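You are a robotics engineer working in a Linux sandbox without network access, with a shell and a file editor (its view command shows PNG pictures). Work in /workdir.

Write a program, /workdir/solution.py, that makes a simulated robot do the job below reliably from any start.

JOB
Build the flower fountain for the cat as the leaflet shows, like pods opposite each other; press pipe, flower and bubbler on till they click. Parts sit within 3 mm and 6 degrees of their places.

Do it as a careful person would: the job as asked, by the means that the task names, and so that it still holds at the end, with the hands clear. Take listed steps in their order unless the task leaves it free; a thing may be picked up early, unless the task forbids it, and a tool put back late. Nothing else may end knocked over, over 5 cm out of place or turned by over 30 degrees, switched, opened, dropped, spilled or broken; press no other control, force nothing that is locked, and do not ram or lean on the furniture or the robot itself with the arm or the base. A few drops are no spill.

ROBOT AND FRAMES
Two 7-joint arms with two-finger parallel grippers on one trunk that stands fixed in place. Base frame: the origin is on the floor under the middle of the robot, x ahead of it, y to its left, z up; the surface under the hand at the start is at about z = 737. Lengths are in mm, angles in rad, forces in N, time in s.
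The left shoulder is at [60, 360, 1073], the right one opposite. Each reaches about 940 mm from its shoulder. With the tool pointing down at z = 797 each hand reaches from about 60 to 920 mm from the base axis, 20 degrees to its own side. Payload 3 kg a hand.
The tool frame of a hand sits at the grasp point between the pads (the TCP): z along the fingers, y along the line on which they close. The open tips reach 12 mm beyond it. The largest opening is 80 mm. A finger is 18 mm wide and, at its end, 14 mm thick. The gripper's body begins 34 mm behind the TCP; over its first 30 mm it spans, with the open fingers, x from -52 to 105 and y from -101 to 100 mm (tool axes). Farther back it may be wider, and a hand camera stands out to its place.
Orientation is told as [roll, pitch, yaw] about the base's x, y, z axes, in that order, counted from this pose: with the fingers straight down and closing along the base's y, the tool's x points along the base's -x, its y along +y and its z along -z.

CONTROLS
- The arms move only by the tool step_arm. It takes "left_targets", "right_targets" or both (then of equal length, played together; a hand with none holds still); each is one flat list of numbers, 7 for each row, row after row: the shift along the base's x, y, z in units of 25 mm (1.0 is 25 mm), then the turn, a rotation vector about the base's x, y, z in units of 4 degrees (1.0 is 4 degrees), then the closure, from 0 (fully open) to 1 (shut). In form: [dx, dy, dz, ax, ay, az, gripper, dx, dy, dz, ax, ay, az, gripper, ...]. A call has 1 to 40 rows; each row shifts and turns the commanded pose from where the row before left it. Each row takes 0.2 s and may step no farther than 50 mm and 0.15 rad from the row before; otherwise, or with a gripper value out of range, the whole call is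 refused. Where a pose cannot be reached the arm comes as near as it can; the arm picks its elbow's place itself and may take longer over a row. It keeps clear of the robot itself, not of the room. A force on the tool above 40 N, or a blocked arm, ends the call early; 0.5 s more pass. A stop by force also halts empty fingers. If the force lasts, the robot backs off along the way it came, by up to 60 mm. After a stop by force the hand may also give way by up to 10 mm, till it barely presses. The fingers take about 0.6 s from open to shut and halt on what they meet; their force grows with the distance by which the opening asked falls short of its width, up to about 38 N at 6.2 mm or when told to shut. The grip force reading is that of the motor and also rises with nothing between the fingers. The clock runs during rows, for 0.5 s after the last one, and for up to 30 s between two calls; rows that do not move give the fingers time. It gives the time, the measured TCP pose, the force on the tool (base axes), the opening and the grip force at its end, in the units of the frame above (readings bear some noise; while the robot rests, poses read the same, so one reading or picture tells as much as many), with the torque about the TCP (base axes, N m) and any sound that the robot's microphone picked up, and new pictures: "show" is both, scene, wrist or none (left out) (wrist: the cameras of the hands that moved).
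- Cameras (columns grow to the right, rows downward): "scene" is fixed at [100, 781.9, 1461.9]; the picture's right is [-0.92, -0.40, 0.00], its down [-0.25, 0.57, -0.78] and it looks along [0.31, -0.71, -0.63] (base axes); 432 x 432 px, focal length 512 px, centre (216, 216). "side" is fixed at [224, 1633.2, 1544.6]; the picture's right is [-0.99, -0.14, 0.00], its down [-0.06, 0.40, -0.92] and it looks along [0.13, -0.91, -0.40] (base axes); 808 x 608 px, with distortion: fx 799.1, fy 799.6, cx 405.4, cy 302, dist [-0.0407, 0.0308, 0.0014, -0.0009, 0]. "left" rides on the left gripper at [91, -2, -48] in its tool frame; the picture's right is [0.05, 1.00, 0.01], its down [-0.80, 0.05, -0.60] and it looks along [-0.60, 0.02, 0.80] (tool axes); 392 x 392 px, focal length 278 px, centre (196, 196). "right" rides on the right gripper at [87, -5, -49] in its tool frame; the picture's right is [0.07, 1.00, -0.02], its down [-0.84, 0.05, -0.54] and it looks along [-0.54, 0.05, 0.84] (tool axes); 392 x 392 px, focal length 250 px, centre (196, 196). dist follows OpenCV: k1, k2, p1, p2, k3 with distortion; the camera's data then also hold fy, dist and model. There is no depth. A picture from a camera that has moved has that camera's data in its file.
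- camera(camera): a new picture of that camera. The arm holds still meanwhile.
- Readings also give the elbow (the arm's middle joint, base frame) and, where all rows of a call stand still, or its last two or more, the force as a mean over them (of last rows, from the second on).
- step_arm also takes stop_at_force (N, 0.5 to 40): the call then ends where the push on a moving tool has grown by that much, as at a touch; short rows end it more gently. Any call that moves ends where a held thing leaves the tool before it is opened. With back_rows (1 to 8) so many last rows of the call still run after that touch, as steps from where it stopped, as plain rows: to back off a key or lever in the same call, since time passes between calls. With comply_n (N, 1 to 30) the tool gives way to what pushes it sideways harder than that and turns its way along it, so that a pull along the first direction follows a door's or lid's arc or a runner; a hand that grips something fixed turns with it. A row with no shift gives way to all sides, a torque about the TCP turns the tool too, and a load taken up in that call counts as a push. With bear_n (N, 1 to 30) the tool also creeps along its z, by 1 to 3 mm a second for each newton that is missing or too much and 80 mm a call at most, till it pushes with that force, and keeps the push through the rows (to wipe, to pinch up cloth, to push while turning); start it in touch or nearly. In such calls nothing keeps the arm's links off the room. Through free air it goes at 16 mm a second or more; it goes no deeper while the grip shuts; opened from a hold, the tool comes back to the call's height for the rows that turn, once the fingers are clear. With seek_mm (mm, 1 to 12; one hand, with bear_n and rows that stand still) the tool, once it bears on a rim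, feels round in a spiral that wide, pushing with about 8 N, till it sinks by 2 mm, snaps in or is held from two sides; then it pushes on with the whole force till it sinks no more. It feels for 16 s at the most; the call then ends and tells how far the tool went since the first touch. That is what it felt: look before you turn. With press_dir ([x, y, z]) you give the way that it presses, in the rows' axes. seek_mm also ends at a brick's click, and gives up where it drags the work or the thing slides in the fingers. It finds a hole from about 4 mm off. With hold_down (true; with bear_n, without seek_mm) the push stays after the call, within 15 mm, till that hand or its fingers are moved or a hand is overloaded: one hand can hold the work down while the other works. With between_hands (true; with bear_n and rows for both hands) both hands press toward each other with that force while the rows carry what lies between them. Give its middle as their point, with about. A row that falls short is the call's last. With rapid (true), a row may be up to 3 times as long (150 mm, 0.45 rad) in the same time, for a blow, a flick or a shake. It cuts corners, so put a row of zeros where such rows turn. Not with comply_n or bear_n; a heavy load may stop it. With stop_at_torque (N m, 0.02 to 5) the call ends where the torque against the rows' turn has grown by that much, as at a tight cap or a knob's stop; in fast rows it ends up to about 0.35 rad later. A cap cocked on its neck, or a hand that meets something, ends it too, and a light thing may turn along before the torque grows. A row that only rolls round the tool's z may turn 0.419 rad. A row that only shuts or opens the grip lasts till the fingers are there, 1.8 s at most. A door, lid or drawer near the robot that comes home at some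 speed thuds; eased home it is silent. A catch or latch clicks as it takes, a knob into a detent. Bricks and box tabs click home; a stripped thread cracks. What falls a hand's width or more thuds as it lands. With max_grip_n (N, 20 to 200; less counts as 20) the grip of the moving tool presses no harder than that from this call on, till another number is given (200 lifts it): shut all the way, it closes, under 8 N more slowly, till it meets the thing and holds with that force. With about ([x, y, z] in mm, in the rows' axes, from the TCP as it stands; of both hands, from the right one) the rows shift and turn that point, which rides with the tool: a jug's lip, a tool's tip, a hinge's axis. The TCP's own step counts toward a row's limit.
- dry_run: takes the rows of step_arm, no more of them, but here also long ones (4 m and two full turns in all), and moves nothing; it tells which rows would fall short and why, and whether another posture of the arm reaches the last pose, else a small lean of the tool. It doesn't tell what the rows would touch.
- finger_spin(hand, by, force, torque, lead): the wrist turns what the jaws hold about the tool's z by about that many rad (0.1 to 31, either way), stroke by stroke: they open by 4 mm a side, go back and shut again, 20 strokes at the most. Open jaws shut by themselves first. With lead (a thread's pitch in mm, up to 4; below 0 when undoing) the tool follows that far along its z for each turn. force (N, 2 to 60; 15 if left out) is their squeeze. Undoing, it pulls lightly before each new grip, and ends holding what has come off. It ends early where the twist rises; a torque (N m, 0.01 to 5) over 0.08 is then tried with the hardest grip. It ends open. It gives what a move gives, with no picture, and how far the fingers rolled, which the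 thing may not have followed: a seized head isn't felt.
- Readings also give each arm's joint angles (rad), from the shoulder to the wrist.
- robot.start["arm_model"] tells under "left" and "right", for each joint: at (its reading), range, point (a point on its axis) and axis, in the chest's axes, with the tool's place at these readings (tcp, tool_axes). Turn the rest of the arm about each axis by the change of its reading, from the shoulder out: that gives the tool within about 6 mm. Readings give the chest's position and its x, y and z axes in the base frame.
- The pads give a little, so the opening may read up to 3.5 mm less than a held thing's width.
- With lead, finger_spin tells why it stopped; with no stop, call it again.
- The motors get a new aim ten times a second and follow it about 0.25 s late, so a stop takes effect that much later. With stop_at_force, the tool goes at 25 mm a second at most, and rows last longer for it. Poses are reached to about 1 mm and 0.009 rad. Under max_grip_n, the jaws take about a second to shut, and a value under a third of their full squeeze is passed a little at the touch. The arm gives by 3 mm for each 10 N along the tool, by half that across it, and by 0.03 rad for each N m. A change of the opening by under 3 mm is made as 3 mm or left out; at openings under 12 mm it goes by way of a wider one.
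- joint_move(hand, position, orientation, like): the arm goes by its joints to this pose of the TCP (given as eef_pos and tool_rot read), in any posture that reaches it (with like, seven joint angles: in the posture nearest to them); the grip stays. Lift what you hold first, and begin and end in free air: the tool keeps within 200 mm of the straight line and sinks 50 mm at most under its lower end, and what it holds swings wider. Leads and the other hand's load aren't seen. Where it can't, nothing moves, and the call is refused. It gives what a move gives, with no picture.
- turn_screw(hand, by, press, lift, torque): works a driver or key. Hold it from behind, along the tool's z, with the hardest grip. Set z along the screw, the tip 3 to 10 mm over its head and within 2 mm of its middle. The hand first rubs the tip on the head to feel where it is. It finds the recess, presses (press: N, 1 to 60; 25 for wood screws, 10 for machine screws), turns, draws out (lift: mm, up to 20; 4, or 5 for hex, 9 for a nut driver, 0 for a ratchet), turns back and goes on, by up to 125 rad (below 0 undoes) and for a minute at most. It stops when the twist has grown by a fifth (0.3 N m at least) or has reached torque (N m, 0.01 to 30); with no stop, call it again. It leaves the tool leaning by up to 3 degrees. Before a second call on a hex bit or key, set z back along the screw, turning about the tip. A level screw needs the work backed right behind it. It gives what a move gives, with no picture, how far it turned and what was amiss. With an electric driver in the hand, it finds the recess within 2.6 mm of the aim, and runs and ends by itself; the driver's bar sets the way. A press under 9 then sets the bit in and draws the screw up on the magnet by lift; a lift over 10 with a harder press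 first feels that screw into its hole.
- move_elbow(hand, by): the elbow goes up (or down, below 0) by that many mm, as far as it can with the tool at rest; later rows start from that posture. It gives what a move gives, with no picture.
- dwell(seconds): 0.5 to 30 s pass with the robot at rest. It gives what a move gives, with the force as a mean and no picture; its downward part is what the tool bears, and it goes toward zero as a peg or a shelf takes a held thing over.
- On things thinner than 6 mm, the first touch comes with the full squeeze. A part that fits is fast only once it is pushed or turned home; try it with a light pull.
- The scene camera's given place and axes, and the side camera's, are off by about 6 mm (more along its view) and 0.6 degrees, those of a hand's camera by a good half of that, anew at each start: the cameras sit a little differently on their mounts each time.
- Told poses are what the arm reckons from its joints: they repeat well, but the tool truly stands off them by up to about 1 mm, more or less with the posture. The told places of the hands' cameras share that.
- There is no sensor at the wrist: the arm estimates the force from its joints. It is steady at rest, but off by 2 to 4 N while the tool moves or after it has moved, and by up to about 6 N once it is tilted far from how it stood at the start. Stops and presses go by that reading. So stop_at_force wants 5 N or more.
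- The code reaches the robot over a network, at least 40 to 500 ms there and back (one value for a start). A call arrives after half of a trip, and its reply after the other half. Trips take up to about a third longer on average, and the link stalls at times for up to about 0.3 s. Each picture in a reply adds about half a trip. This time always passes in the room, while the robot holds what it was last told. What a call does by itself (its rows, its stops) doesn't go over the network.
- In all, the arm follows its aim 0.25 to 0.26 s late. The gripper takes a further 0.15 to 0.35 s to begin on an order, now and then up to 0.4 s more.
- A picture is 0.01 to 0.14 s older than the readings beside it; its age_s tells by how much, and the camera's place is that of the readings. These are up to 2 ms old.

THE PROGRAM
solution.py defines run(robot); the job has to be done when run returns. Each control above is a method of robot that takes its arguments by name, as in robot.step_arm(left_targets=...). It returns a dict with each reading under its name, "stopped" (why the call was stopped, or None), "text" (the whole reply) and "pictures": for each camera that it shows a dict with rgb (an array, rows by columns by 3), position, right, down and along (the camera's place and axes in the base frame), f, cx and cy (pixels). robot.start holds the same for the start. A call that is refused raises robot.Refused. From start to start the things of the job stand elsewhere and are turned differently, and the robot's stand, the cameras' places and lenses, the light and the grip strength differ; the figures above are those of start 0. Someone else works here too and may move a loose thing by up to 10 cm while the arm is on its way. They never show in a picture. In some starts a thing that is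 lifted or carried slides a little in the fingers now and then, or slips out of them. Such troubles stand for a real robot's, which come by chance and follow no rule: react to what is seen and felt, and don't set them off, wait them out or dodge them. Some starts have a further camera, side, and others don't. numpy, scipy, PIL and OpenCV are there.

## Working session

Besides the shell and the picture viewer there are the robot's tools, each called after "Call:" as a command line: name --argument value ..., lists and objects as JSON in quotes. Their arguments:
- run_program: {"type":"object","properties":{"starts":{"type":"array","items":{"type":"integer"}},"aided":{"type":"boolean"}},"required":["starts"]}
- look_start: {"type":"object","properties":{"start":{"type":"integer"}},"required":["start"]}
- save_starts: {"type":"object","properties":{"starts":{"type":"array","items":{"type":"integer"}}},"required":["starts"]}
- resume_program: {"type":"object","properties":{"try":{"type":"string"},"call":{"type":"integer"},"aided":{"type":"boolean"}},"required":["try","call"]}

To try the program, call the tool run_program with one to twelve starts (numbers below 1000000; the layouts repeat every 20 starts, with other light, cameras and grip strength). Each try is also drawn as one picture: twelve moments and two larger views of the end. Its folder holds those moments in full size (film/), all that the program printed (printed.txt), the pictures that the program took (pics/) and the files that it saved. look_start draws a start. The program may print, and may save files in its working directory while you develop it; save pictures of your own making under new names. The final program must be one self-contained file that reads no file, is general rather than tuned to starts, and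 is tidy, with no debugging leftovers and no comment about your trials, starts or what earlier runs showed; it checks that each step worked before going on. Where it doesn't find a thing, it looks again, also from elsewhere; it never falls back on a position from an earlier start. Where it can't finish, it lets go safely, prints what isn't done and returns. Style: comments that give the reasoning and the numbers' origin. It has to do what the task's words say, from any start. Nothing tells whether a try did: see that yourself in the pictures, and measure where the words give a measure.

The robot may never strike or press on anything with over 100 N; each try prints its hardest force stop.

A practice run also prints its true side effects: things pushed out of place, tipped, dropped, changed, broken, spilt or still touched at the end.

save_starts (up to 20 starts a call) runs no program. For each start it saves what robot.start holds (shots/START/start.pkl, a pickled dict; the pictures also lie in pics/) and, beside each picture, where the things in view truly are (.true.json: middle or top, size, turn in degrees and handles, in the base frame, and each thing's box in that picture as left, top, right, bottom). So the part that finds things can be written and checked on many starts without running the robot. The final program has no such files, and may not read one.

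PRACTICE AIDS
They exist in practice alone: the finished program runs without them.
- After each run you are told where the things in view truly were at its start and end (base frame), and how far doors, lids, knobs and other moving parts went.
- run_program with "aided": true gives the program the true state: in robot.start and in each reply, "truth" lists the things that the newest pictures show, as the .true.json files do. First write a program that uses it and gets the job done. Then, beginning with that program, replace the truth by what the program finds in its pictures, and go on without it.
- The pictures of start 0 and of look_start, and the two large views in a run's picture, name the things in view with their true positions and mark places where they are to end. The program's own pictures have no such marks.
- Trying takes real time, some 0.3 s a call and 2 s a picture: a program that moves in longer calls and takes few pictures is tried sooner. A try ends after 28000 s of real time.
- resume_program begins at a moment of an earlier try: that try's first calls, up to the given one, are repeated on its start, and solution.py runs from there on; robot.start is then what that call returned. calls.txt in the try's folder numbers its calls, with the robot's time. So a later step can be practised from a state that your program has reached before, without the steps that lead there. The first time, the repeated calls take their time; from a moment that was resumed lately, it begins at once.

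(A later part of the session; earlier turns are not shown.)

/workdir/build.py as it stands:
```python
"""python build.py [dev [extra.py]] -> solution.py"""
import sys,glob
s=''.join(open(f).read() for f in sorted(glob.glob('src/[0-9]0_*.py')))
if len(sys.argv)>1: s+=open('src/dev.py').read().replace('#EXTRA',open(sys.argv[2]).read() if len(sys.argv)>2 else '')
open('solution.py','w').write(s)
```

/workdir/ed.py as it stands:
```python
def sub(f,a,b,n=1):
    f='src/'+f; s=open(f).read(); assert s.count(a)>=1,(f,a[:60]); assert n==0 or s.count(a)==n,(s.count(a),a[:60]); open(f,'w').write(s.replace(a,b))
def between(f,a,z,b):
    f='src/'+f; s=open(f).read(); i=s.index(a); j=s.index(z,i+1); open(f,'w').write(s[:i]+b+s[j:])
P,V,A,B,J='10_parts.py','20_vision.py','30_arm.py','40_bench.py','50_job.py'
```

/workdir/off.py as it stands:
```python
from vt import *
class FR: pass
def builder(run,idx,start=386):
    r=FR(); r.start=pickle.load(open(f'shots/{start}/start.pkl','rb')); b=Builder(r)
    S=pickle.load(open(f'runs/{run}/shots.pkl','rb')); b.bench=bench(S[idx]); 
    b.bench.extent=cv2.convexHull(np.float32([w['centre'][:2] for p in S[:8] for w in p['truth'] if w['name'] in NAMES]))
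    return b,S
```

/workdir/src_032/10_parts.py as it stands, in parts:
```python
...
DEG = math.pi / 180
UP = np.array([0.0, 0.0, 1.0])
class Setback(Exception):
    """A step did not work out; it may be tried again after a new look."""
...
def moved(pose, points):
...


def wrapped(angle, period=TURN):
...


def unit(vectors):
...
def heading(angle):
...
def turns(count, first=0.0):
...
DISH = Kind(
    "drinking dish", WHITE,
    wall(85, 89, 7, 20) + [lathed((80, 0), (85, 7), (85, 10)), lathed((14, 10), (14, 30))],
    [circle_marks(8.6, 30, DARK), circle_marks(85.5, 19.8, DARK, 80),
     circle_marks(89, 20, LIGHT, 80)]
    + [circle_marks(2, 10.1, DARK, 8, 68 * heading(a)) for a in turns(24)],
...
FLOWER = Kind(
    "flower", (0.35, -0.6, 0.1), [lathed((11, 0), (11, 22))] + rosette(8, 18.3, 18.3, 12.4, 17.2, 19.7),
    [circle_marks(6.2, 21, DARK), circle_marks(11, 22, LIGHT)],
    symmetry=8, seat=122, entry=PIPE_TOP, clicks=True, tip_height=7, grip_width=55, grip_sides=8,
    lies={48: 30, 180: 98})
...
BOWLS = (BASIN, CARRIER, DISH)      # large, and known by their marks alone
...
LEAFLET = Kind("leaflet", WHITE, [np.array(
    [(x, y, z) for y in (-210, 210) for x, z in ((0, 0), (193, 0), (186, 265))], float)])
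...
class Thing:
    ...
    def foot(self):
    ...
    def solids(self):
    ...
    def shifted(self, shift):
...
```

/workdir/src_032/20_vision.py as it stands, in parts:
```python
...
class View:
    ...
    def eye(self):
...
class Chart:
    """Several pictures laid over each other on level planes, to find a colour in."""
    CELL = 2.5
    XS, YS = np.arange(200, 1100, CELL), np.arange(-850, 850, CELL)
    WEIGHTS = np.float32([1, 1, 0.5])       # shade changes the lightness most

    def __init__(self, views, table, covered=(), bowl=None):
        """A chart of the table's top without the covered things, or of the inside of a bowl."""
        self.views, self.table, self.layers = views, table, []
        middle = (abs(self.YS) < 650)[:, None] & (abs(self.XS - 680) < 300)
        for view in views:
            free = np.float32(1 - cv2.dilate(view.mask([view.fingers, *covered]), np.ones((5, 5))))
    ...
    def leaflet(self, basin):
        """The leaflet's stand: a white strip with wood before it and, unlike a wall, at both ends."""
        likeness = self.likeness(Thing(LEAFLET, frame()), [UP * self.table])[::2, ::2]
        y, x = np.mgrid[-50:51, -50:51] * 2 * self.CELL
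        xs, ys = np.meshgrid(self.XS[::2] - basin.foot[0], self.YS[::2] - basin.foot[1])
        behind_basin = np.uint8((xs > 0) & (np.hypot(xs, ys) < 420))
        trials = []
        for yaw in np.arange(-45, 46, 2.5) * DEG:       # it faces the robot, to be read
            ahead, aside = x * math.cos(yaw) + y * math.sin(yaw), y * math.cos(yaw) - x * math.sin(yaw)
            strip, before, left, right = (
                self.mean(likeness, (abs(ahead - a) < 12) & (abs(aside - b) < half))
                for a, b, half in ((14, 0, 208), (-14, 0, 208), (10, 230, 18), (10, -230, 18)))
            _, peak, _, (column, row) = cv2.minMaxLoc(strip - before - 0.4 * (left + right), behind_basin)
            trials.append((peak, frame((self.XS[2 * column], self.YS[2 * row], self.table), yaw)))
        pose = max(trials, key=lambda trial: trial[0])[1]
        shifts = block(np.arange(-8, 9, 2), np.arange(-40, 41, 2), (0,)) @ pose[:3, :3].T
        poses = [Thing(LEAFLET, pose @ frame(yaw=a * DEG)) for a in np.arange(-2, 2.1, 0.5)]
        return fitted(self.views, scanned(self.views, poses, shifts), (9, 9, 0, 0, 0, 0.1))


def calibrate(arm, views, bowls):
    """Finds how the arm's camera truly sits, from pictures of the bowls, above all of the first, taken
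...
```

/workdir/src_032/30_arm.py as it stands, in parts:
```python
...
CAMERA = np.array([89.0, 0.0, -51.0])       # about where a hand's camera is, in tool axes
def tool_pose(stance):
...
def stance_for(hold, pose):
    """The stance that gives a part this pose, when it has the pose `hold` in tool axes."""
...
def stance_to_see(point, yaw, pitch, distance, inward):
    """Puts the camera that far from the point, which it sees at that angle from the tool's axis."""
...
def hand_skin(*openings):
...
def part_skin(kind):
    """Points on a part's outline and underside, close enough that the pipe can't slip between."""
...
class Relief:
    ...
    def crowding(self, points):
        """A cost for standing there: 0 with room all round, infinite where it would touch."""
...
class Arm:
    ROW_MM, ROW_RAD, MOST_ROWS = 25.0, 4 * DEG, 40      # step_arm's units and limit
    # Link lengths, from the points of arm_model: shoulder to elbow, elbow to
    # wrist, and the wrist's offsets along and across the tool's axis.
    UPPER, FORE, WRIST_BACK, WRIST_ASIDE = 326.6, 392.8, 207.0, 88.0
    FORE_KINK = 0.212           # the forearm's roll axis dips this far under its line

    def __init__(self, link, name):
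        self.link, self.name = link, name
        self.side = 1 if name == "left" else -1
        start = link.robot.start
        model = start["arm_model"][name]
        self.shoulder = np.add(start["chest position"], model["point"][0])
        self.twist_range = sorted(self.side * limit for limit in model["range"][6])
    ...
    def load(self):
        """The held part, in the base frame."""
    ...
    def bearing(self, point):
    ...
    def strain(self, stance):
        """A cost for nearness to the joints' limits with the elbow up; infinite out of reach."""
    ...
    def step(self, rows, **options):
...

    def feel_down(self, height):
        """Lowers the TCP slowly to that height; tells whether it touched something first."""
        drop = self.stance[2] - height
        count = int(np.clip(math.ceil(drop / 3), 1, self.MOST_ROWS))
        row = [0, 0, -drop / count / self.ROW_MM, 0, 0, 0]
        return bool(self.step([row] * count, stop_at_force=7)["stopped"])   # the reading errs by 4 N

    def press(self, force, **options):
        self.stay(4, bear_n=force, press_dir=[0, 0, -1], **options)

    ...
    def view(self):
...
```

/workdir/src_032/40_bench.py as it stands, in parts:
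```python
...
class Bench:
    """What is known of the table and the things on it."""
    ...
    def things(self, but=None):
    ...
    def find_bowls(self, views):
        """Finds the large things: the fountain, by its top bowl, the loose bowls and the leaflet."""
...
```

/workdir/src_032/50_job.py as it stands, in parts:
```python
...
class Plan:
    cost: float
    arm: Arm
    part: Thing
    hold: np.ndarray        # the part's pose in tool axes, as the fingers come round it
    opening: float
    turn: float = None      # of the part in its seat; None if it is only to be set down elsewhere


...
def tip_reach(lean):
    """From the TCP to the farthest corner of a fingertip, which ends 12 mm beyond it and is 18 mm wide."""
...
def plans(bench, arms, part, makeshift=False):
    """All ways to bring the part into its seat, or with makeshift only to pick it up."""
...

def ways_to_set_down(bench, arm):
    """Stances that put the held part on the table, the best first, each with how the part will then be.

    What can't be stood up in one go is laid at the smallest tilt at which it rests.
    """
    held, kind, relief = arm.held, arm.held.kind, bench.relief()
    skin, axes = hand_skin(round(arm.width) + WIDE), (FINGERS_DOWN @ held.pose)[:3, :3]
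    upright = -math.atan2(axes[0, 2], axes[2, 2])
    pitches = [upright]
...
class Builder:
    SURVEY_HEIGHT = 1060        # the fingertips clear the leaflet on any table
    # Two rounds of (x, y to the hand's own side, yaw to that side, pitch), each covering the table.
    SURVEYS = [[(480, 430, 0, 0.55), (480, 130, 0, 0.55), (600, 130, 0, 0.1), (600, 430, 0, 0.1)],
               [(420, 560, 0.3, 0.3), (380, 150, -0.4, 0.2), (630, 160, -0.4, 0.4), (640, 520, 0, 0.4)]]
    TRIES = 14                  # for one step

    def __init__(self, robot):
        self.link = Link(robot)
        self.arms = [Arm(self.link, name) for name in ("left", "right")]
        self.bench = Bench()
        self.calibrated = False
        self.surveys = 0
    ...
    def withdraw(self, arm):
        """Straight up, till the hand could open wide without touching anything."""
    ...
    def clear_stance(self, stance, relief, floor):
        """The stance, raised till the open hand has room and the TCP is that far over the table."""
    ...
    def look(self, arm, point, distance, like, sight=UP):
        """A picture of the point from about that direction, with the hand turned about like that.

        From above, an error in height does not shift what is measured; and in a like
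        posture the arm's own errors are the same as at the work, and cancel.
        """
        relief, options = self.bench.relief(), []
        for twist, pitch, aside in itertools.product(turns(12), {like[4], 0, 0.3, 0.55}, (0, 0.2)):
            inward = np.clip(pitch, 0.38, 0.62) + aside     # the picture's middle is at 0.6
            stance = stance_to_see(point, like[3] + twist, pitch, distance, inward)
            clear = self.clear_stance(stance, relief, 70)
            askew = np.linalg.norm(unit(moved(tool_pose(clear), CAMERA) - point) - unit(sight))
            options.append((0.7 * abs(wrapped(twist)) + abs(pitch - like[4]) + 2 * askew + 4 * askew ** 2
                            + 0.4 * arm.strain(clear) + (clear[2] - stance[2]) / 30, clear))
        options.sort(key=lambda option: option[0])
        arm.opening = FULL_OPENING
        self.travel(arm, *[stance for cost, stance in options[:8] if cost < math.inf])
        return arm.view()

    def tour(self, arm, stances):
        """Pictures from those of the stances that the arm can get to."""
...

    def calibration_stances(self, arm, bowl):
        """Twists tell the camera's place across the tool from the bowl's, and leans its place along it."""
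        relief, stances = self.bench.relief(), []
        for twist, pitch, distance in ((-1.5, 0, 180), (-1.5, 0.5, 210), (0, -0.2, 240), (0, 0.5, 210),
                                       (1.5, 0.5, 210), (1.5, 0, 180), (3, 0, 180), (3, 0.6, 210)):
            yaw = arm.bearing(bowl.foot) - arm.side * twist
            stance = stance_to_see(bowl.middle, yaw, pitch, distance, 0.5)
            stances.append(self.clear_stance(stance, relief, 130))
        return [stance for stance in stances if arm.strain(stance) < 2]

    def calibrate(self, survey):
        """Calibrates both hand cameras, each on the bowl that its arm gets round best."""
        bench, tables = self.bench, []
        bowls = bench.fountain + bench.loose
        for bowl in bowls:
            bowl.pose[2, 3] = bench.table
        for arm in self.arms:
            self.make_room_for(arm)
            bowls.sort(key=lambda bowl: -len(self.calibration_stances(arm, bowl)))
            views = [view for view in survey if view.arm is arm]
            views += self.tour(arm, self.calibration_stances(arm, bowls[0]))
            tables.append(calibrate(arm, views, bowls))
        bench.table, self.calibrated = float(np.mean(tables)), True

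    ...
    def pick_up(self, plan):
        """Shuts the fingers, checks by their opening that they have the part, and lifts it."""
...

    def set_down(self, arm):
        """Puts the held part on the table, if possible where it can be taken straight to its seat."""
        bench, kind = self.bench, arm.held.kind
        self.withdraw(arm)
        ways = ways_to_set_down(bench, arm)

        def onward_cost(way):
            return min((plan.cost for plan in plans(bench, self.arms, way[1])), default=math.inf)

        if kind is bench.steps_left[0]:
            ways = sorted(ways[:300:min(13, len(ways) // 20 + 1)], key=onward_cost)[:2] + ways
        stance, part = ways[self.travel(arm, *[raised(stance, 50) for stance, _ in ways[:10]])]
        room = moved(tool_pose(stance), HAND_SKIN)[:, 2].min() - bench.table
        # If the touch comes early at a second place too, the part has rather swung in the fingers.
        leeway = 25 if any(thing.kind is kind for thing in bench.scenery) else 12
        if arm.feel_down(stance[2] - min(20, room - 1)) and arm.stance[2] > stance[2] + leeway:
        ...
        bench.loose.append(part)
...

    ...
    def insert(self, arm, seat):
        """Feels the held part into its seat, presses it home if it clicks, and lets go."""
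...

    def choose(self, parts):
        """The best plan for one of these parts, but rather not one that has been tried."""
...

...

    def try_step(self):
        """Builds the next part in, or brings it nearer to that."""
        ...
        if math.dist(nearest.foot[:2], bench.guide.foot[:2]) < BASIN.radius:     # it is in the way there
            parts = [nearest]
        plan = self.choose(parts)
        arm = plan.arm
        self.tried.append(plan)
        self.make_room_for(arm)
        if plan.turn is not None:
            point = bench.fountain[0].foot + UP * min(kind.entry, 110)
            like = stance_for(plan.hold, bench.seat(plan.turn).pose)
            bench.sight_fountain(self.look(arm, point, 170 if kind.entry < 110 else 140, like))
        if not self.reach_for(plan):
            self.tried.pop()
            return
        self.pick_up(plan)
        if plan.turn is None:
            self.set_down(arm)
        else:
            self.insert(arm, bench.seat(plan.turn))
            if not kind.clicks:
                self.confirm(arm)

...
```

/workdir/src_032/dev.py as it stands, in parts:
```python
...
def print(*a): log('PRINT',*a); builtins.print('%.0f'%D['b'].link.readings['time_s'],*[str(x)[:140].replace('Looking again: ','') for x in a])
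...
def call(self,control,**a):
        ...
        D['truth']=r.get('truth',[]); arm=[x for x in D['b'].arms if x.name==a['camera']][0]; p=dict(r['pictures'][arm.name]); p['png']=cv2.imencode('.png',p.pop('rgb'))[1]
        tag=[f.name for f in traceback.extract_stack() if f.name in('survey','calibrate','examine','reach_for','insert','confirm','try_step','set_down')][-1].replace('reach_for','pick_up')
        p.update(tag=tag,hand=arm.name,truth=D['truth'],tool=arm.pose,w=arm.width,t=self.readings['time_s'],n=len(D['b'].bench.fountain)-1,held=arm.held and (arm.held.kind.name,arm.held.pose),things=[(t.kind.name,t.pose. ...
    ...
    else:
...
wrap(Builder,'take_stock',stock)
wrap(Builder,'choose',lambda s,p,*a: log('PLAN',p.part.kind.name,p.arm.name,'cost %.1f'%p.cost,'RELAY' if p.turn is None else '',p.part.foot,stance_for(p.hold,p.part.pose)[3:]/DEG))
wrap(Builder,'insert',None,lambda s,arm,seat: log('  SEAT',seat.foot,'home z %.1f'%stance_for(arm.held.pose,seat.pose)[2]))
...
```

View /workdir/v.png

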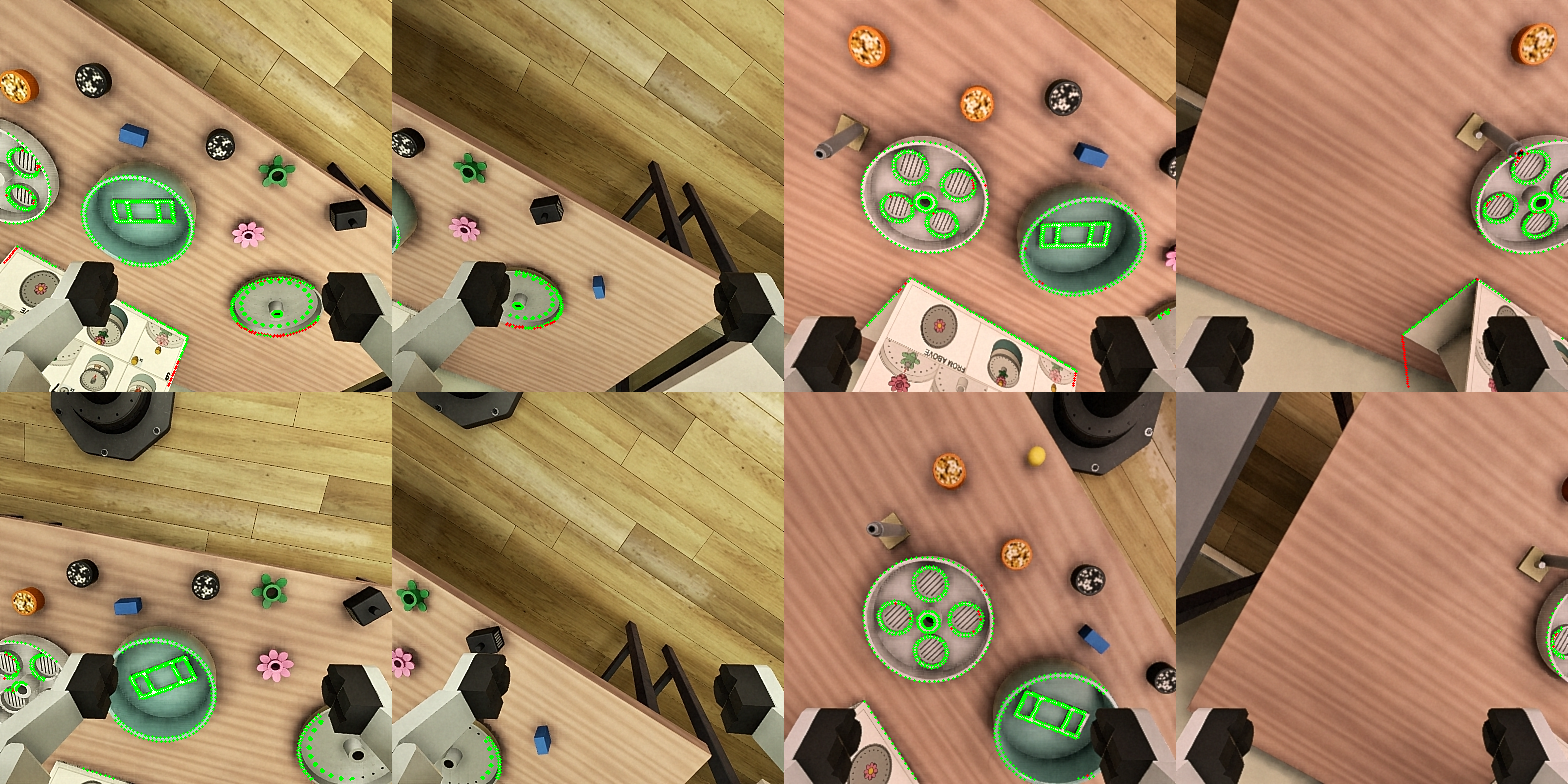

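```bash
cd /workdir && cat > e.py <<'EOF'
from ed import *
between(A,'    def feel_down(self, height):','    def press(','''    def feel(self, shift):
        """Shifts the TCP slowly; tells whether it met something on the way."""
        count = int(np.clip(math.ceil(np.linalg.norm(shift) / 3), 1, self.MOST_ROWS))
        row = [*shift / count / self.ROW_MM, 0, 0, 0]
        return bool(self.step([row] * count, stop_at_force=7)["stopped"])   # the reading errs by 4 N

    def feel_down(self, height):
        return self.feel(UP * (height - self.stance[2]))

''')
sub(J,'''    turn: float = None      # of the part in its seat; None if it is only to be set down elsewhere
''','''    turn: float = None      # of the part in its seat; None if it is only to be brought elsewhere
    pull: np.ndarray = None     # its shift, if it is to be slid over the table instead of lifted
''')
sub(J,'''def ways_to_set_down(bench, arm):''','''def pulls(bench, arms, bowl):
    """Ways to draw a bowl whose hub is out of reach nearer, with the shut fingers behind its rim."""
    kind, relief, found = bowl.kind, bench.relief(bowl), []
    arm = min(arms, key=lambda a: math.dist(a.shoulder, bowl.foot))
    if kind not in BOWLS or math.dist(arm.shoulder, bowl.foot) < arm.REACH - 60:
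        return found
    rim, underside = kind.solids[0][:, 2].max(), moved(bowl.pose, part_skin(kind)) + 6 * UP
    for side, lean in itertools.product(turns(36), np.radians((15, 25, 35, 45))):
        # That sets the fingers 6 mm clear of the wall, and 7 mm deep behind it.
        point = bowl.foot + (kind.radius - 17) * heading(side) + UP * (rim - 7 + tip_reach(lean))
        stance = np.array([*point, side, lean])
        tool, cost = tool_pose(stance), arm.strain(stance) + 2 * lean
        points = np.vstack([moved(tool, hand_skin(0)), underside])
        for length in range(0, 101, 10):
            pull = length * heading(side)
            cost += relief.crowding(points + pull) / 4
            if cost < math.inf and length >= 40:
                left = math.dist(arm.shoulder, bowl.foot + pull) - arm.REACH
                found.append(Plan(cost + left / 10, arm, bowl, np.linalg.inv(tool) @ bowl.pose, 0, pull=pull))
    return found


def ways_to_set_down(bench, arm):''')
sub(A,'''    FORE_KINK = 0.212 ''','''    REACH = 940.0               # of the TCP from the shoulder
    FORE_KINK = 0.212 ''')
sub(J,'''(630, 160, -0.4, 0.4), (640, 520, 0, 0.4)]]''','''(630, 160, -0.4, 0.4), (680, 340, 0, 0),
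                (640, 520, 0, 0.4)]]''')
between(J,'        relief, options = self.bench.relief(), []\n        for twist, pitch, aside','        options.sort(key','''        relief, options = self.bench.relief(), []
        # The last of these is for what lies out of reach: looking outward from farther back.
        slants = {(like[4], 1), (0, 1), (0.3, 1), (0.55, 1), (-0.2, 1.7)}
        for twist, (pitch, farther), aside in itertools.product(turns(12), slants, (0, 0.2)):
            inward = np.clip(pitch, 0.38, 0.62) + aside     # the picture's middle is at 0.6
            stance = stance_to_see(point, like[3] + twist, pitch, farther * distance, inward)
            clear = self.clear_stance(stance, relief, 70)
            askew = np.linalg.norm(unit(moved(tool_pose(clear), CAMERA) - point) - unit(sight))
            options.append((0.7 * abs(wrapped(twist)) + abs(pitch - like[4]) + 2 * askew + 4 * askew ** 2
                            + 0.4 * arm.strain(clear) + (clear[2] - stance[2]) / 30 + 5 * farther, clear))
''')
sub(J,'''    def calibration_stances(self, arm, bowl):''','''    def calibration_stances(self, arm, point):''')
sub(J,'''            yaw = arm.bearing(bowl.foot) - arm.side * twist
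            stance = stance_to_see(bowl.middle, yaw, pitch, distance, 0.5)
''','''            stance = stance_to_see(point, arm.bearing(point) - arm.side * twist, pitch, distance, 0.5)
''')
between(J,'            bowls.sort(key=lambda bowl: -len(self.calibration_stances','        bench.table, self.calibrated','''            # A bowl at the end of the arm's reach is still in view when the camera aims short of it.
            aims = [(bowl, bowl.middle - short * heading(arm.bearing(bowl.foot)))
                    for short in (0, 35, 70) for bowl in bowls]
            bowl, point = max(aims, key=lambda aim: len(self.calibration_stances(arm, aim[1])))
            views = [view for view in survey if view.arm is arm]
            views += self.tour(arm, self.calibration_stances(arm, point))
            tables.append(calibrate(arm, views, sorted(bowls, key=lambda other: other is not bowl)))
''')
sub(J,'''    def set_down(self, arm):''','''    def draw_nearer(self, plan):
        """Slides a bowl by its rim. It is looked at again before it is gripped."""
        arm, bowl, slack = plan.arm, plan.part, 6 * unit(plan.pull)
        blocked = arm.feel(plan.pull)
        arm.feel(-slack)        # or the fingers would lift the rim as they rise
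        bowl.pose = bowl.shifted((moved(arm.pose, plan.hold[:3, 3]) - bowl.foot) * [1, 1, 0]).pose
        self.withdraw(arm)
        if blocked:
            raise Setback(f"the {bowl.kind.name} does not slide freely")

    def set_down(self, arm):''')
between(J,'    def choose(self, parts):','    def try_step(self):','''    def options(self, parts):
        """Lists of plans: straight to the seat; to a better place; drawn nearer; a neighbour out of the way."""
        bench, first = self.bench, parts[0]
        for makeshift in (False, True):
            yield [plan for part in parts for plan in plans(bench, self.arms, part, makeshift)]
        yield pulls(bench, self.arms, first)
        gaps = {thing: math.dist(thing.middle, first.middle) - thing.kind.radius - first.kind.radius
                for thing in bench.loose if thing not in parts}
        if gaps and min(gaps.values()) < 45:        # about the room that an open finger takes
            yield plans(bench, self.arms, min(gaps, key=gaps.get), True)

    def choose(self, parts):
        """The best plan for one of these parts, but rather not one that has been tried."""
        def merit(plan):
            return plan.cost + sum(2 * (plan.arm is old.arm) * (
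                np.allclose(plan.hold[:3, :3], old.hold[:3, :3], atol=0.2) + 0.5) for old in self.tried)

        for found in self.options(parts):
            if found:
                return min(found, key=merit)
        self.bench.mirages += parts
        raise Setback(f"no hand can get at the {parts[0].kind.name}")

''')
sub(J,'''            self.tried.pop()
            return
        self.pick_up(plan)
        if plan.turn is None:
            self.set_down(arm)
        else:
            self.insert(''','''            self.tried.pop()
        elif plan.pull is not None:
            self.draw_nearer(plan)
        elif plan.turn is None:
            self.pick_up(plan)
            self.set_down(arm)
        else:
            self.pick_up(plan)
            self.insert(''')
sub(J,'''            parts = [nearest]
        plan = self.choose(parts)
        arm = plan.arm
        self.tried.append(plan)
''','''            parts = [nearest]
        self.carry_out(self.choose(parts))

    def carry_out(self, plan):
        """Measures the fountain first if the part is to go in: a load would block the view."""
        bench, arm, kind = self.bench, plan.arm, plan.part.kind
        self.tried.append(plan)
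''')
sub(V,'np.arange(200, 1100, CELL)','np.arange(140, 1160, CELL)')
sub(V,'np.arange(-45, 46, 2.5)','np.arange(-55, 56, 2.5)')
sub('dev.py',"'try_step','set_down'","'try_step','set_down'")
sub('dev.py',"[-8:]","[-10:]")
sub('dev.py',"'RELAY' if p.turn is None else ''","'PULL %s'%p.pull if p.pull is not None else 'RELAY' if p.turn is None else ''")
EOF
python e.py && python build.py && python lint.py; cat > a.py <<'EOF'
from off import *
b,S=builder('032_start206',149); arm=b.arms[0]
d=[t for t in b.bench.loose if t.kind is DISH][0]
def show():
    t0=time.time(); p=b.choose([d]); print(p.part.kind.name,p.arm.name,p.cost,p.turn,p.pull,stance_for(p.hold,p.part.pose)*[1,1,1,1/DEG,1/DEG],time.time()-t0); return p
show()
b.bench.loose=[t for t in b.bench.loose if t.kind is not FLOWER]
p=show(); d.pose=d.shifted(p.pull*.94).pose; show()
b,S=builder('032_start206',8)
for arm in b.arms: print([len(b.calibration_stances(arm,w.middle-s*heading(arm.bearing(w.foot)))) for s in (0,35,70) for w in b.bench.fountain+b.bench.loose])
EOF
python a.py; cat tf.sh; cat t_find.py 2>/dev/null | head -40
```

```text
long plans 31
long ways_to_set_down 30
no doc __init__ 11
long proposals 32
no doc __init__ 10
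1796 112 """Lists of plans: straight to the seat; to a better place; 
flower left 0.7022994965655257 None None [849.2 233.  768.2  -4.4 -20. ] 1.501887559890747
drinking dish left -1.3978381990233615 None [-100.    0.    0.] [919.5 253.5 774.1 180.   35. ] 0.5357115268707275
drinking dish left 3.03463402215014 1.3089969389957472 None [896.  253.5 780.  179.9  30. ] 0.11200666427612305
[2, 2, 1, 7, 2, 1, 7, 5, 2]
[2, 6, 0, 5, 7, 0, 7, 7, 0]
python t_find.py 0 2 $@ > /tmp/f0.txt & python t_find.py 1 2 $@ > /tmp/f1.txt; wait; cat /tmp/f[01].txt > /tmp/f_all.txt; wc -l /tmp/f_all.txt; sort -k10,10n /tmp/f_all.txt | head -6; echo;  awk '{printf "%.2f %s\n",$10-$12,$0}' /tmp/f_all.txt | sort -n | head -9; echo; sort -k4,4nr /tmp/f_all.txt | head -4
"""margins of the first survey's finds over all stored runs; python t_find.py K N (shard K of N)"""
from vt import *
import os
k,n=map(int,sys.argv[1:3]); only=sys.argv[3:]
R={}
for d in sorted(glob.glob('runs/0*/shots.pkl')):
    r=d.split('/')[1]
    if int(r[:3])>=17: R[r.split('start')[1]]=r
for r in list(R.values())[k::n]:
    S=load(r); P=[p for p in S if p['tag']=='survey'][:8]
    F=[p for p in S if p['tag']=='try_step']
    if len(P)<8 or not F or P[0]['t']>20: continue
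    V=[view(p) for p in P]; b=bench(F[0])
    T={(w['name'],tuple(np.round(np.array(w['centre'])/4))):w for p in P for w in p['truth']}.values()
    b.loose=[x for x in b.loose if x.kind in BOWLS]; large=b.things(); c=Chart(V,b.table,large)
    out=[]
    for kind in b.SEARCH_ORDER:
        C=[np.array(w['centre']) for w in T if NAMES.get(w['name']) is kind]
        if not only or kind.name.split()[0] in only:
            L=[]
            for rank,(p,peak) in enumerate(b.proposals(c,kind)):
                nv=best_views(V,p,large,2)
                if nv:
                    s=located(nv,p,8,large,6*(kind is PIPE)); L.append((rank,peak,support(nv,s,large),s,b.plausible(s)))
            false,fp,fw=max([(l[1]+l[2],round(l[1],2),min(T,key=lambda w:math.dist(w['centre'][:2],l[3].middle[:2]))['name'][:9].replace(' ','_')+':%.0f'%min(math.dist(w['centre'][:2],l[3].middle[:2]) for w in T)) for l in L if min(math.dist(l[3].middle,x) for x in C)>8 and l[4]],default=(0,0,0))
            for x in C:
                M=[l for l in L if math.dist(l[3].middle,x)<=8]
                m=max(M,key=lambda l:l[1]+l[2]) if M else (99,0,0)
                print(r,kind.name.split()[0],'rank',m[0],'peak %.2f sup %.2f merit %.2f false %.2f'%(m[1],m[2],m[1]+m[2],false),x[:2],fp,fw,flush=True)
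        b.loose+=[Thing(kind,frame((*x[:2],b.table))) for x in C]
```

```bash
cd /workdir && cat > e.py <<'EOF'
from ed import *
sub(J,'''"""Lists of plans: straight to the seat; to a better place; drawn nearer; a neighbour out of the way."""''','''"""Lists of plans: straight to the seat, to a better place, drawn nearer, a neighbour moved off."""''')
EOF
python e.py; cat > t_lf.py <<'EOF'
"""first-survey bowls and leaflet, uncalibrated, against the calibrated result"""
from vt import *
k,n=map(int,sys.argv[1:3]); R={}
for d in sorted(glob.glob('runs/0*/shots.pkl')):
    r=d.split('/')[1]
    if int(r[:3])>=26: R[r.split('start')[1]]=r
c=0
for r in list(R.values())[k::n]:
    S=load(r); P=[p for p in S if p['tag']=='survey'][:8]; F=[p for p in S if p['tag']=='try_step']
    if len(P)<8 or not F or P[0]['t']>20: continue
    ref=bench(F[0]); V=[view(p) for p in P]
    for v in V: v.arm.mount_error=np.eye(4)
    b=Bench(); b.find_bowls(V); c+=1
    for t in ref.things():
        if t.kind in BOWLS+(LEAFLET,):
            m=[x for x in b.things() if x.kind is t.kind]
            if not m or math.dist(m[0].foot[:2],t.foot[:2])>(30 if t.kind is LEAFLET else 15): print(r,t.kind.name,t.foot,m and m[0].foot,flush=True)
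print('done',c)
EOF
(python t_lf.py 0 2 > /tmp/l0.txt & python t_lf.py 1 2 > /tmp/l1.txt; wait; cat /tmp/l[01].txt)
```

```text
done 15
done 16
```

```bash
cd /workdir && python build.py dev
```

```text
(no output)
```

Call:
run_program --starts '[206,386,344,422,427,346]' --aided true

```text
start 206: the program ran to its end; ended at 1124 s after 661 calls; force stops 0; side effects: none; picture: runs/040_start206/film.png
truly, at the start (base frame, mm): fountain pump middle [765.0, 333.0, 768.0], turned 103.0 degrees; pump foam block middle [641.0, 13.0, 761.0], turned 162.0 degrees; pump foam block middle [944.0, 418.0, 761.0], turned -79.0 degrees; filter carrier middle [702.0, -205.0, 764.0], turned 67.0 degrees; charcoal pod middle [570.0, -31.0, 758.0], turned 45.0 degrees; resin pod middle [576.0, -134.0, 758.0], turned -20.0 degrees; charcoal pod middle [654.0, 134.0, 758.0], turned 60.0 degrees; resin pod middle [515.0, -253.0, 758.0], turned -145.0 degrees; drinking dish middle [992.0, 254.0, 762.0], turned 75.0 degrees; leaf collar middle [698.0, 215.0, 755.0], turned -108.0 degrees; riser pipe middle [607.0, -287.0, 803.0], turned -129.0 degrees; flower spout middle [808.0, 184.0, 758.0], turned 78.0 degrees; spout bubbler middle [456.0, -160.0, 758.0], turned -51.0 degrees; fountain basin middle [770.0, 11.0, 773.0], turned -88.0 degrees
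truly, at the end (base frame, mm): fountain pump middle [770.0, 11.0, 774.0], turned 92.0 degrees; pump foam block middle [771.0, -25.0, 767.0], turned 92.0 degrees; pump foam block middle [769.0, 49.0, 767.0], turned -89.0 degrees; filter carrier middle [770.0, 11.0, 809.0], turned 92.0 degrees; charcoal pod middle [802.0, 46.0, 813.0], turned 62.0 degrees; resin pod middle [734.0, 45.0, 813.0], turned -7.0 degrees; charcoal pod middle [736.0, -24.0, 813.0], turned 17.0 degrees; resin pod middle [805.0, -21.0, 813.0], turned -113.0 degrees; drinking dish middle [770.0, 11.0, 834.0], turned 61.0 degrees; leaf collar middle [769.0, 9.0, 857.0], turned -126.0 degrees; riser pipe middle [770.0, 11.0, 831.0], turned -100.0 degrees; flower spout middle [770.0, 11.0, 880.0], turned 92.0 degrees; spout bubbler middle [770.0, 11.0, 894.0], turned -19.0 degrees; green toothbrush handle middle [302.0, -937.0, 830.0], turned -147.0 degrees; rinsing beaker middle [201.0, -881.0, 783.0], turned -122.0 degrees
772 the drinking dish does not slide freely.
848 the drinking dish does not slide freely.
1124 The fountain is built.

start 386: the program ran to its end; ended at 1207 s after 717 calls; force stops 0; side effects: none; picture: runs/040_start386/film.png
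truly, at the start (base frame, mm): fountain pump middle [765.0, 333.0, 769.0], turned 103.0 degrees; pump foam block middle [641.0, 13.0, 762.0], turned 162.0 degrees; pump foam block middle [944.0, 418.0, 762.0], turned -79.0 degrees; filter carrier middle [702.0, -205.0, 765.0], turned 67.0 degrees; charcoal pod middle [570.0, -31.0, 759.0], turned 45.0 degrees; resin pod middle [576.0, -133.0, 759.0], turned -20.0 degrees; charcoal pod middle [654.0, 134.0, 759.0], turned 60.0 degrees; resin pod middle [515.0, -253.0, 759.0], turned -145.0 degrees; drinking dish middle [992.0, 254.0, 763.0], turned 75.0 degrees; leaf collar middle [698.0, 216.0, 756.0], turned -108.0 degrees; riser pipe middle [607.0, -287.0, 804.0], turned -129.0 degrees; flower spout middle [808.0, 185.0, 759.0], turned 78.0 degrees; spout bubbler middle [456.0, -160.0, 759.0], turned -51.0 degrees; fountain basin middle [770.0, 12.0, 774.0], turned -88.0 degrees
truly, at the end (base frame, mm): fountain pump middle [770.0, 12.0, 775.0], turned 91.0 degrees; pump foam block middle [772.0, -25.0, 768.0], turned 92.0 degrees; pump foam block middle [769.0, 49.0, 768.0], turned -88.0 degrees; filter carrier middle [770.0, 12.0, 810.0], turned 91.0 degrees; charcoal pod middle [803.0, 47.0, 814.0], turned 61.0 degrees; resin pod middle [804.0, -21.0, 814.0], turned -50.0 degrees; charcoal pod middle [738.0, -23.0, 814.0], turned 17.0 degrees; resin pod middle [736.0, 46.0, 814.0], turned -128.0 degrees; drinking dish middle [770.0, 12.0, 835.0], turned 77.0 degrees; leaf collar middle [770.0, 10.0, 858.0], turned -125.0 degrees; riser pipe middle [770.0, 12.0, 832.0], turned -99.0 degrees; flower spout middle [770.0, 12.0, 881.0], turned 92.0 degrees; spout bubbler middle [770.0, 12.0, 895.0], turned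 -19.0 degrees; green toothbrush handle middle [302.0, -937.0, 831.0], turned -147.0 degrees; rinsing beaker middle [201.0, -881.0, 784.0], turned -122.0 degrees
516 the resin pod is not where it was.
792 the drinking dish does not slide freely.
858 the drinking dish does not slide freely.
1207 The fountain is built.

start 344: the program ran to its end; ended at 1004 s after 560 calls; force stops 0; side effects: none; picture: runs/040_start344/film.png
truly, at the start (base frame, mm): fountain pump middle [444.0, 266.0, 754.0], turned -40.0 degrees; pump foam block middle [267.0, -102.0, 747.0], turned 171.0 degrees; pump foam block middle [309.0, -348.0, 747.0], turned 93.0 degrees; filter carrier middle [509.0, 83.0, 750.0], turned -175.0 degrees; charcoal pod middle [329.0, -578.0, 744.0], turned 104.0 degrees; resin pod middle [363.0, -461.0, 744.0], turned -95.0 degrees; charcoal pod middle [305.0, -272.0, 744.0], turned 28.0 degrees; resin pod middle [312.0, -496.0, 744.0], turned -131.0 degrees; drinking dish middle [514.0, -384.0, 748.0], turned -109.0 degrees; leaf collar middle [246.0, -176.0, 741.0], turned 61.0 degrees; riser pipe middle [444.0, -521.0, 789.0], turned -83.0 degrees; flower spout middle [345.0, 37.0, 744.0], turned -9.0 degrees; spout bubbler middle [283.0, 180.0, 743.0], turned -171.0 degrees; fountain leaflet middle [778.0, -170.0, 865.0], turned -97.0 degrees; fountain basin middle [504.0, -115.0, 759.0], turned -81.0 degrees
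truly, at the end (base frame, mm): fountain pump middle [504.0, -115.0, 760.0], turned -81.0 degrees; pump foam block middle [509.0, -151.0, 753.0], turned 99.0 degrees; pump foam block middle [499.0, -78.0, 753.0], turned 99.0 degrees; filter carrier middle [504.0, -115.0, 795.0], turned -172.0 degrees; charcoal pod middle [532.0, -77.0, 799.0], turned 173.0 degrees; resin pod middle [466.0, -87.0, 799.0], turned -25.0 degrees; charcoal pod middle [475.0, -153.0, 799.0], turned 36.0 degrees; resin pod middle [542.0, -144.0, 799.0], turned -108.0 degrees; drinking dish middle [504.0, -115.0, 820.0], turned -82.0 degrees; leaf collar middle [506.0, -114.0, 843.0], turned 62.0 degrees; riser pipe middle [504.0, -115.0, 817.0], turned -30.0 degrees; flower spout middle [504.0, -115.0, 866.0], turned -37.0 degrees; spout bubbler middle [504.0, -115.0, 880.0], turned -177.0 degrees
146 the pump is not where it was.
1004 The fountain is built.

start 422: the program ran to its end; ended at 1073 s after 534 calls; force stops 0; side effects: none; picture: runs/040_start422/film.png
truly, at the start (base frame, mm): fountain pump middle [458.0, 38.0, 751.0], turned -160.0 degrees; pump foam block middle [454.0, 354.0, 744.0], turned 176.0 degrees; pump foam block middle [803.0, 109.0, 744.0], turned -38.0 degrees; filter carrier middle [694.0, 338.0, 747.0], turned -32.0 degrees; charcoal pod middle [486.0, 487.0, 741.0], turned -88.0 degrees; resin pod middle [557.0, 330.0, 741.0], turned 168.0 degrees; charcoal pod middle [577.0, -301.0, 741.0], turned 100.0 degrees; resin pod middle [459.0, 120.0, 741.0], turned -156.0 degrees; drinking dish middle [644.0, -115.0, 745.0], turned -82.0 degrees; leaf collar middle [472.0, -179.0, 739.0], turned 91.0 degrees; riser pipe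 middle [599.0, -237.0, 786.0], turned -96.0 degrees; flower spout middle [619.0, 531.0, 741.0], turned -99.0 degrees; spout bubbler middle [525.0, 107.0, 741.0], turned 85.0 degrees; fountain basin middle [659.0, 133.0, 756.0], turned -90.0 degrees
truly, at the end (base frame, mm): fountain pump middle [660.0, 133.0, 757.0], turned -90.0 degrees; pump foam block middle [659.0, 97.0, 750.0], turned 90.0 degrees; pump foam block middle [660.0, 170.0, 750.0], turned -90.0 degrees; filter carrier middle [660.0, 133.0, 792.0], turned 0.0 degrees; charcoal pod middle [694.0, 167.0, 796.0], turned -119.0 degrees; resin pod middle [694.0, 99.0, 796.0], turned 138.0 degrees; charcoal pod middle [627.0, 100.0, 796.0], turned 145.0 degrees; resin pod middle [626.0, 167.0, 796.0], turned -156.0 degrees; drinking dish middle [660.0, 133.0, 817.0], turned -60.0 degrees; leaf collar middle [659.0, 135.0, 841.0], turned 126.0 degrees; riser pipe middle [660.0, 133.0, 814.0], turned -65.0 degrees; flower spout middle [660.0, 133.0, 863.0], turned -136.0 degrees; spout bubbler middle [660.0, 133.0, 877.0], turned 85.0 degrees; rinsing beaker middle [490.0, -942.0, 766.0], turned -96.0 degrees; green toothbrush handle middle [605.0, -947.0, 814.0], turned -121.0 degrees
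1073 The fountain is built.

start 427: the program ran to its end; ended at 951 s after 561 calls; force stops 0; side effects: none; picture: runs/040_start427/film.png
truly, at the start (base frame, mm): fountain pump middle [464.0, 6.0, 768.0], turned -72.0 degrees; pump foam block middle [442.0, 352.0, 761.0], turned 16.0 degrees; pump foam block middle [519.0, -189.0, 761.0], turned -45.0 degrees; filter carrier middle [687.0, 189.0, 764.0], turned 44.0 degrees; charcoal pod middle [876.0, -311.0, 758.0], turned -116.0 degrees; resin pod middle [480.0, -152.0, 758.0], turned -97.0 degrees; charcoal pod middle [531.0, -370.0, 758.0], turned -27.0 degrees; resin pod middle [514.0, 85.0, 758.0], turned 106.0 degrees; drinking dish middle [721.0, -292.0, 762.0], turned -83.0 degrees; leaf collar middle [562.0, 374.0, 755.0], turned -25.0 degrees; riser pipe middle [729.0, -444.0, 803.0], turned -82.0 degrees; flower spout middle [751.0, 26.0, 758.0], turned 26.0 degrees; spout bubbler middle [476.0, 143.0, 758.0], turned -42.0 degrees; fountain basin middle [643.0, -66.0, 773.0], turned -124.0 degrees
truly, at the end (base frame, mm): fountain pump middle [643.0, -67.0, 774.0], turned -124.0 degrees; pump foam block middle [622.0, -97.0, 767.0], turned -124.0 degrees; pump foam block middle [664.0, -35.0, 767.0], turned 57.0 degrees; filter carrier middle [643.0, -67.0, 809.0], turned 57.0 degrees; charcoal pod middle [595.0, -76.0, 813.0], turned -105.0 degrees; resin pod middle [633.0, -20.0, 813.0], turned -70.0 degrees; charcoal pod middle [690.0, -57.0, 813.0], turned 0.0 degrees; resin pod middle [652.0, -113.0, 813.0], turned 88.0 degrees; drinking dish middle [643.0, -68.0, 834.0], turned -63.0 degrees; leaf collar middle [645.0, -69.0, 857.0], turned -51.0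 degrees; riser pipe middle [643.0, -67.0, 831.0], turned -40.0 degrees; flower spout middle [643.0, -67.0, 880.0], turned 12.0 degrees; spout bubbler middle [643.0, -67.0, 894.0], turned -45.0 degrees
213 the foam block is not where it was.
951 The fountain is built.

start 346: the program ran to its end; ended at 778 s after 518 calls; force stops 0; side effects: none; picture: runs/040_start346/film.png
truly, at the start (base frame, mm): fountain pump middle [316.0, 266.0, 770.0], turned 148.0 degrees; pump foam block middle [455.0, -47.0, 763.0], turned -153.0 degrees; pump foam block middle [383.0, 453.0, 763.0], turned -34.0 degrees; filter carrier middle [652.0, -159.0, 766.0], turned 112.0 degrees; charcoal pod middle [435.0, -129.0, 760.0], turned 90.0 degrees; resin pod middle [513.0, -197.0, 760.0], turned 25.0 degrees; charcoal pod middle [379.0, 47.0, 760.0], turned 106.0 degrees; resin pod middle [554.0, -324.0, 760.0], turned -100.0 degrees; drinking dish middle [532.0, 372.0, 764.0], turned 120.0 degrees; leaf collar middle [352.0, 136.0, 758.0], turned -63.0 degrees; riser pipe middle [644.0, -283.0, 805.0], turned -84.0 degrees; flower spout middle [451.0, 192.0, 760.0], turned 123.0 degrees; spout bubbler middle [447.0, -300.0, 760.0], turned -6.0 degrees; fountain basin middle [548.0, 43.0, 776.0], turned -43.0 degrees
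truly, at the end (base frame, mm): fountain pump middle [548.0, 43.0, 776.0], turned 136.0 degrees; pump foam block middle [575.0, 18.0, 770.0], turned 137.0 degrees; pump foam block middle [521.0, 68.0, 770.0], turned -43.0 degrees; filter carrier middle [547.0, 43.0, 811.0], turned 137.0 degrees; charcoal pod middle [546.0, 91.0, 815.0], turned 107.0 degrees; resin pod middle [596.0, 45.0, 815.0], turned 42.0 degrees; charcoal pod middle [549.0, -5.0, 815.0], turned 62.0 degrees; resin pod middle [500.0, 42.0, 815.0], turned -53.0 degrees; drinking dish middle [548.0, 43.0, 836.0], turned 92.0 degrees; leaf collar middle [549.0, 42.0, 860.0], turned -44.0 degrees; riser pipe middle [548.0, 43.0, 834.0], turned -54.0 degrees; flower spout middle [548.0, 43.0, 883.0], turned 92.0 degrees; spout bubbler middle [548.0, 43.0, 897.0], turned 26.0 degrees
778 The fountain is built.
```

```bash
cd /workdir && for r in 206 386; do awk '$1>=730 && $1<=930' runs/040_start$r/log.txt | grep -v -E "survey|ELBOW" | grep -E "dish|stop_at|PLAN|shot" | cut -c1-210 | head -34; echo; done; grep -n "stop_at\|7[67][0-9]\.[0-9] s" runs/040_start206/calls.txt | head
```

```text
 742.1   shot 85 confirm left [803.5  -9.  909.9] [88.3 31.4] J [0.463, 1.091, -0.199]
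 742.1 PLAN drinking dish left cost -1.2 PULL [-98.5  17.4   0. ] [991.2 253.8 746. ] [170.  35.]
 758.4   shot 86 pick_up left [948.7 261.8 872.6] [170.   35.1] J [-0.187, 1.349, 0.663]
 758.4     SUP sighted 0.99 drinking dish err [-0.8 -0.6 -0.6] dyaw -0.0 tilt 0/0
 762.6   shot 87 pick_up left [920.2 265.5 802.2] [170.1  34.9] J [-0.119, 1.278, 0.354]
 762.6     SUP pick_up 0.96 drinking dish err [-0.8 -0.6 -0.9] dyaw -0.0 tilt 0/0
 766.7    left {'stop_at_force': 7} [920.4, 266.4, 774.7] F [0.7, -1.2, -0.3] w 0.0 
 769.4    left {'stop_at_force': 7} [896.9, 270.1, 774.8] F [0.4, -1.3, -0.6] w 0.0 ['touch']
 770.5    left {'stop_at_force': 7} [902.2, 269.1, 774.0] F [0.8, -1.8, -0.5] w 0.0 
 771.9 PRINT Looking again: the drinking dish does not slide freely.
 818.6      drinking dish err [-0.2 -0.8 -1.5] dyaw 0.4 tilt 0/0
 818.6 PLAN drinking dish left cost -2.6 PULL [-88.6  15.6   0. ] [972.8 258.2 745.5] [170.  35.]
 835.0   shot 98 pick_up left [930.7 264.8 872.1] [170.2  35.1] J [-0.065, 1.141, 0.271]
 835.0     SUP sighted 0.99 drinking dish err [-0.3 -0.9 -1.3] dyaw 0.4 tilt 0/0
 837.6   shot 99 pick_up left [901.7 270.5 803.7] [170.2  35.3] J [-0.073, 1.166, 0.23]
 837.6     SUP pick_up 0.95 drinking dish err [-0.4 -0.9 -1.4] dyaw 0.4 tilt 0/0
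 840.9    left {'stop_at_force': 7} [901.2, 270.5, 772.0] F [1.5, -1.8, -0.2] w 0.0 
 845.0    left {'stop_at_force': 7} [857.9, 278.5, 775.3] F [0.6, -1.9, -0.1] w 0.0 ['touch']
 846.1    left {'stop_at_force': 7} [864.2, 277.4, 775.4] F [1.3, -1.7, 0.5] w 0.0 
 847.5 PRINT Looking again: the drinking dish does not slide freely.
 899.1   shot 108 examine left [891.4 243.  884.3] [-151.8   31.8] J [0.483, 1.049, -0.471]
 901.5   shot 109 examine left [889.8 247.1 884.4] [-156.1   31.5] J [0.456, 1.023, -0.431]
 904.7   shot 110 examine left [883.2 276.1 898.8] [169.8  16.9] J [0.129, 0.969, -0.051]
 904.7     SUP examine 0.98 drinking dish err [-1.  -0.5 -1.2] dyaw 0.4 tilt 0/0
 904.7      drinking dish err [-1.  -0.5 -1.2] dyaw 0.4 tilt 0/0
 904.7 PLAN drinking dish left cost 5.6  [935.  266.5 745.8] [-163.6   40. ]
 910.0   shot 111 try_step left [719.3   8.8 908. ] [-178.2   31.5] J [0.923, 0.7, -0.469]
 914.4   shot 112 pick_up left [887.7 253.1 874.9] [-163.7   31.6] J [0.384, 0.991, -0.333]
 914.4     SUP sighted 0.99 drinking dish err [-0.8 -0.6 -1.3] dyaw 0.4 tilt 0/0
 917.4   shot 113 pick_up left [933.5 265.9 801.8] [-163.2   40.2] J [0.34, 1.354, -0.424]
 917.4     SUP pick_up 0.98 drinking dish err [-0.8 -0.5 -1.2] dyaw 0.4 tilt 0/0
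 920.1    left {'stop_at_force': 7} [933.5, 265.9, 780.9] F [1.9, -0.9, 2.0] w 41.9 
 928.9   shot 114 insert left [767.2  11.7 930.7] [-178.3   39.9] J [0.941, 0.796, -0.562]

 731.1    left {'stop_at_force': 7} [803.6, -20.3, 842.7] F [0.4, -2.2, -0.6] w 38.6 
 733.5    left {'stop_at_force': 7} [804.7, -21.1, 828.4] F [1.7, -0.2, -0.1] w 38.6 ['touch']
 746.5   shot 93 confirm left [784.9 -23.3 911.7] [-172.7   17.3] J [0.436, 0.958, 0.131]
 749.2   shot 94 confirm left [764.2 -48.2 904.3] [-147.4   31.7] J [0.684, 0.981, -0.119]
 761.5   shot 95 confirm left [805.6  -7.8 910. ] [88.8 31.3] J [0.538, 1.138, -0.396]
 761.5 PLAN drinking dish left cost -1.2 PULL [-98.5  17.4   0. ] [992.2 254.7 747.7] [170.  35.]
 778.0   shot 96 pick_up left [949.  261.5 874.5] [170.1  35. ] J [-0.182, 1.344, 0.651]
 778.0     SUP sighted 0.96 drinking dish err [ 0.5  1.1 -0.9] dyaw -0.1 tilt 0/0
 781.8   shot 97 pick_up left [921.7 267.8 804.1] [170.   35.1] J [-0.117, 1.276, 0.347]
 781.8     SUP pick_up 0.96 drinking dish err [ 0.3  0.9 -0.6] dyaw -0.0 tilt 0/0
 787.4    left {'stop_at_force': 7} [921.3, 267.3, 774.8] F [0.2, 1.6, -3.2] w 0.0 
 789.6    left {'stop_at_force': 7} [904.8, 270.5, 775.0] F [1.5, -0.2, -2.9] w 0.0 ['touch']
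 790.7    left {'stop_at_force': 7} [909.9, 269.9, 774.1] F [0.6, 0.8, -1.8] w 0.0 
 792.1 PRINT Looking again: the drinking dish does not slide freely.
 826.2      drinking dish err [ 0.4 -0.4  0.1] dyaw 0.5 tilt 0/0
 826.2 PLAN drinking dish left cost -2.4 PULL [-88.6  15.6   0. ] [979.4 257.6 748.1] [170.  35.]
 842.9   shot 106 pick_up left [937.1 264.5 877.3] [170.   35.4] J [0.079, 1.143, 0.049]
 842.9     SUP sighted 0.97 drinking dish err [ 0.8  0.1 -1.1] dyaw 0.4 tilt 0/0
 845.5   shot 107 pick_up left [908.6 271.1 802.4] [170.   34.8] J [0.058, 1.175, 0.068]
 845.5     SUP pick_up 0.96 drinking dish err [ 0.9  0.3 -0.4] dyaw 0.4 tilt 0/0
 851.7    left {'stop_at_force': 7} [909.6, 270.7, 776.2] F [0.8, 0.6, -0.9] w 0.0 
 855.7    left {'stop_at_force': 7} [865.0, 277.4, 779.4] F [1.2, 0.7, -2.3] w 0.0 ['touch']
 856.8    left {'stop_at_force': 7} [871.6, 276.1, 779.2] F [-0.3, 0.9, -1.6] w 0.0 
 857.8 PRINT Looking again: the drinking dish does not slide freely.
 924.4   shot 118 examine left [902.2 241.4 885.5] [-151.7   32. ] J [0.155, 1.044, 0.035]
 926.6   shot 119 examine left [900.7 246.7 886.4] [-156.2   31.4] J [0.119, 1.021, 0.07]
 929.5   shot 120 examine left [897.4 274.1 885.9] [170.   31.3] J [-0.211, 1.018, 0.426]
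 929.5     SUP examine 0.94 drinking dish err [ 0.2  0.4 -0.5] dyaw 0.5 tilt 0/0
 929.5      drinking dish err [ 0.2  0.4 -0.5] dyaw 0.5 tilt 0/0
 929.5 PLAN drinking dish left cost 5.8 RELAY [945.2 265.4 747.5] [-178.5   40. ]

435:435 761.2 s step_arm
436:436 762.6 s move_elbow
437:437 762.9 s camera
438:438 763.9 s step_arm
439:439 766.7 s step_arm
440:440 769.4 s step_arm
441:441 770.5 s step_arm
442:442 771.9 s step_arm
443:443 772.9 s step_arm
444:444 773.1 s dry_run
```

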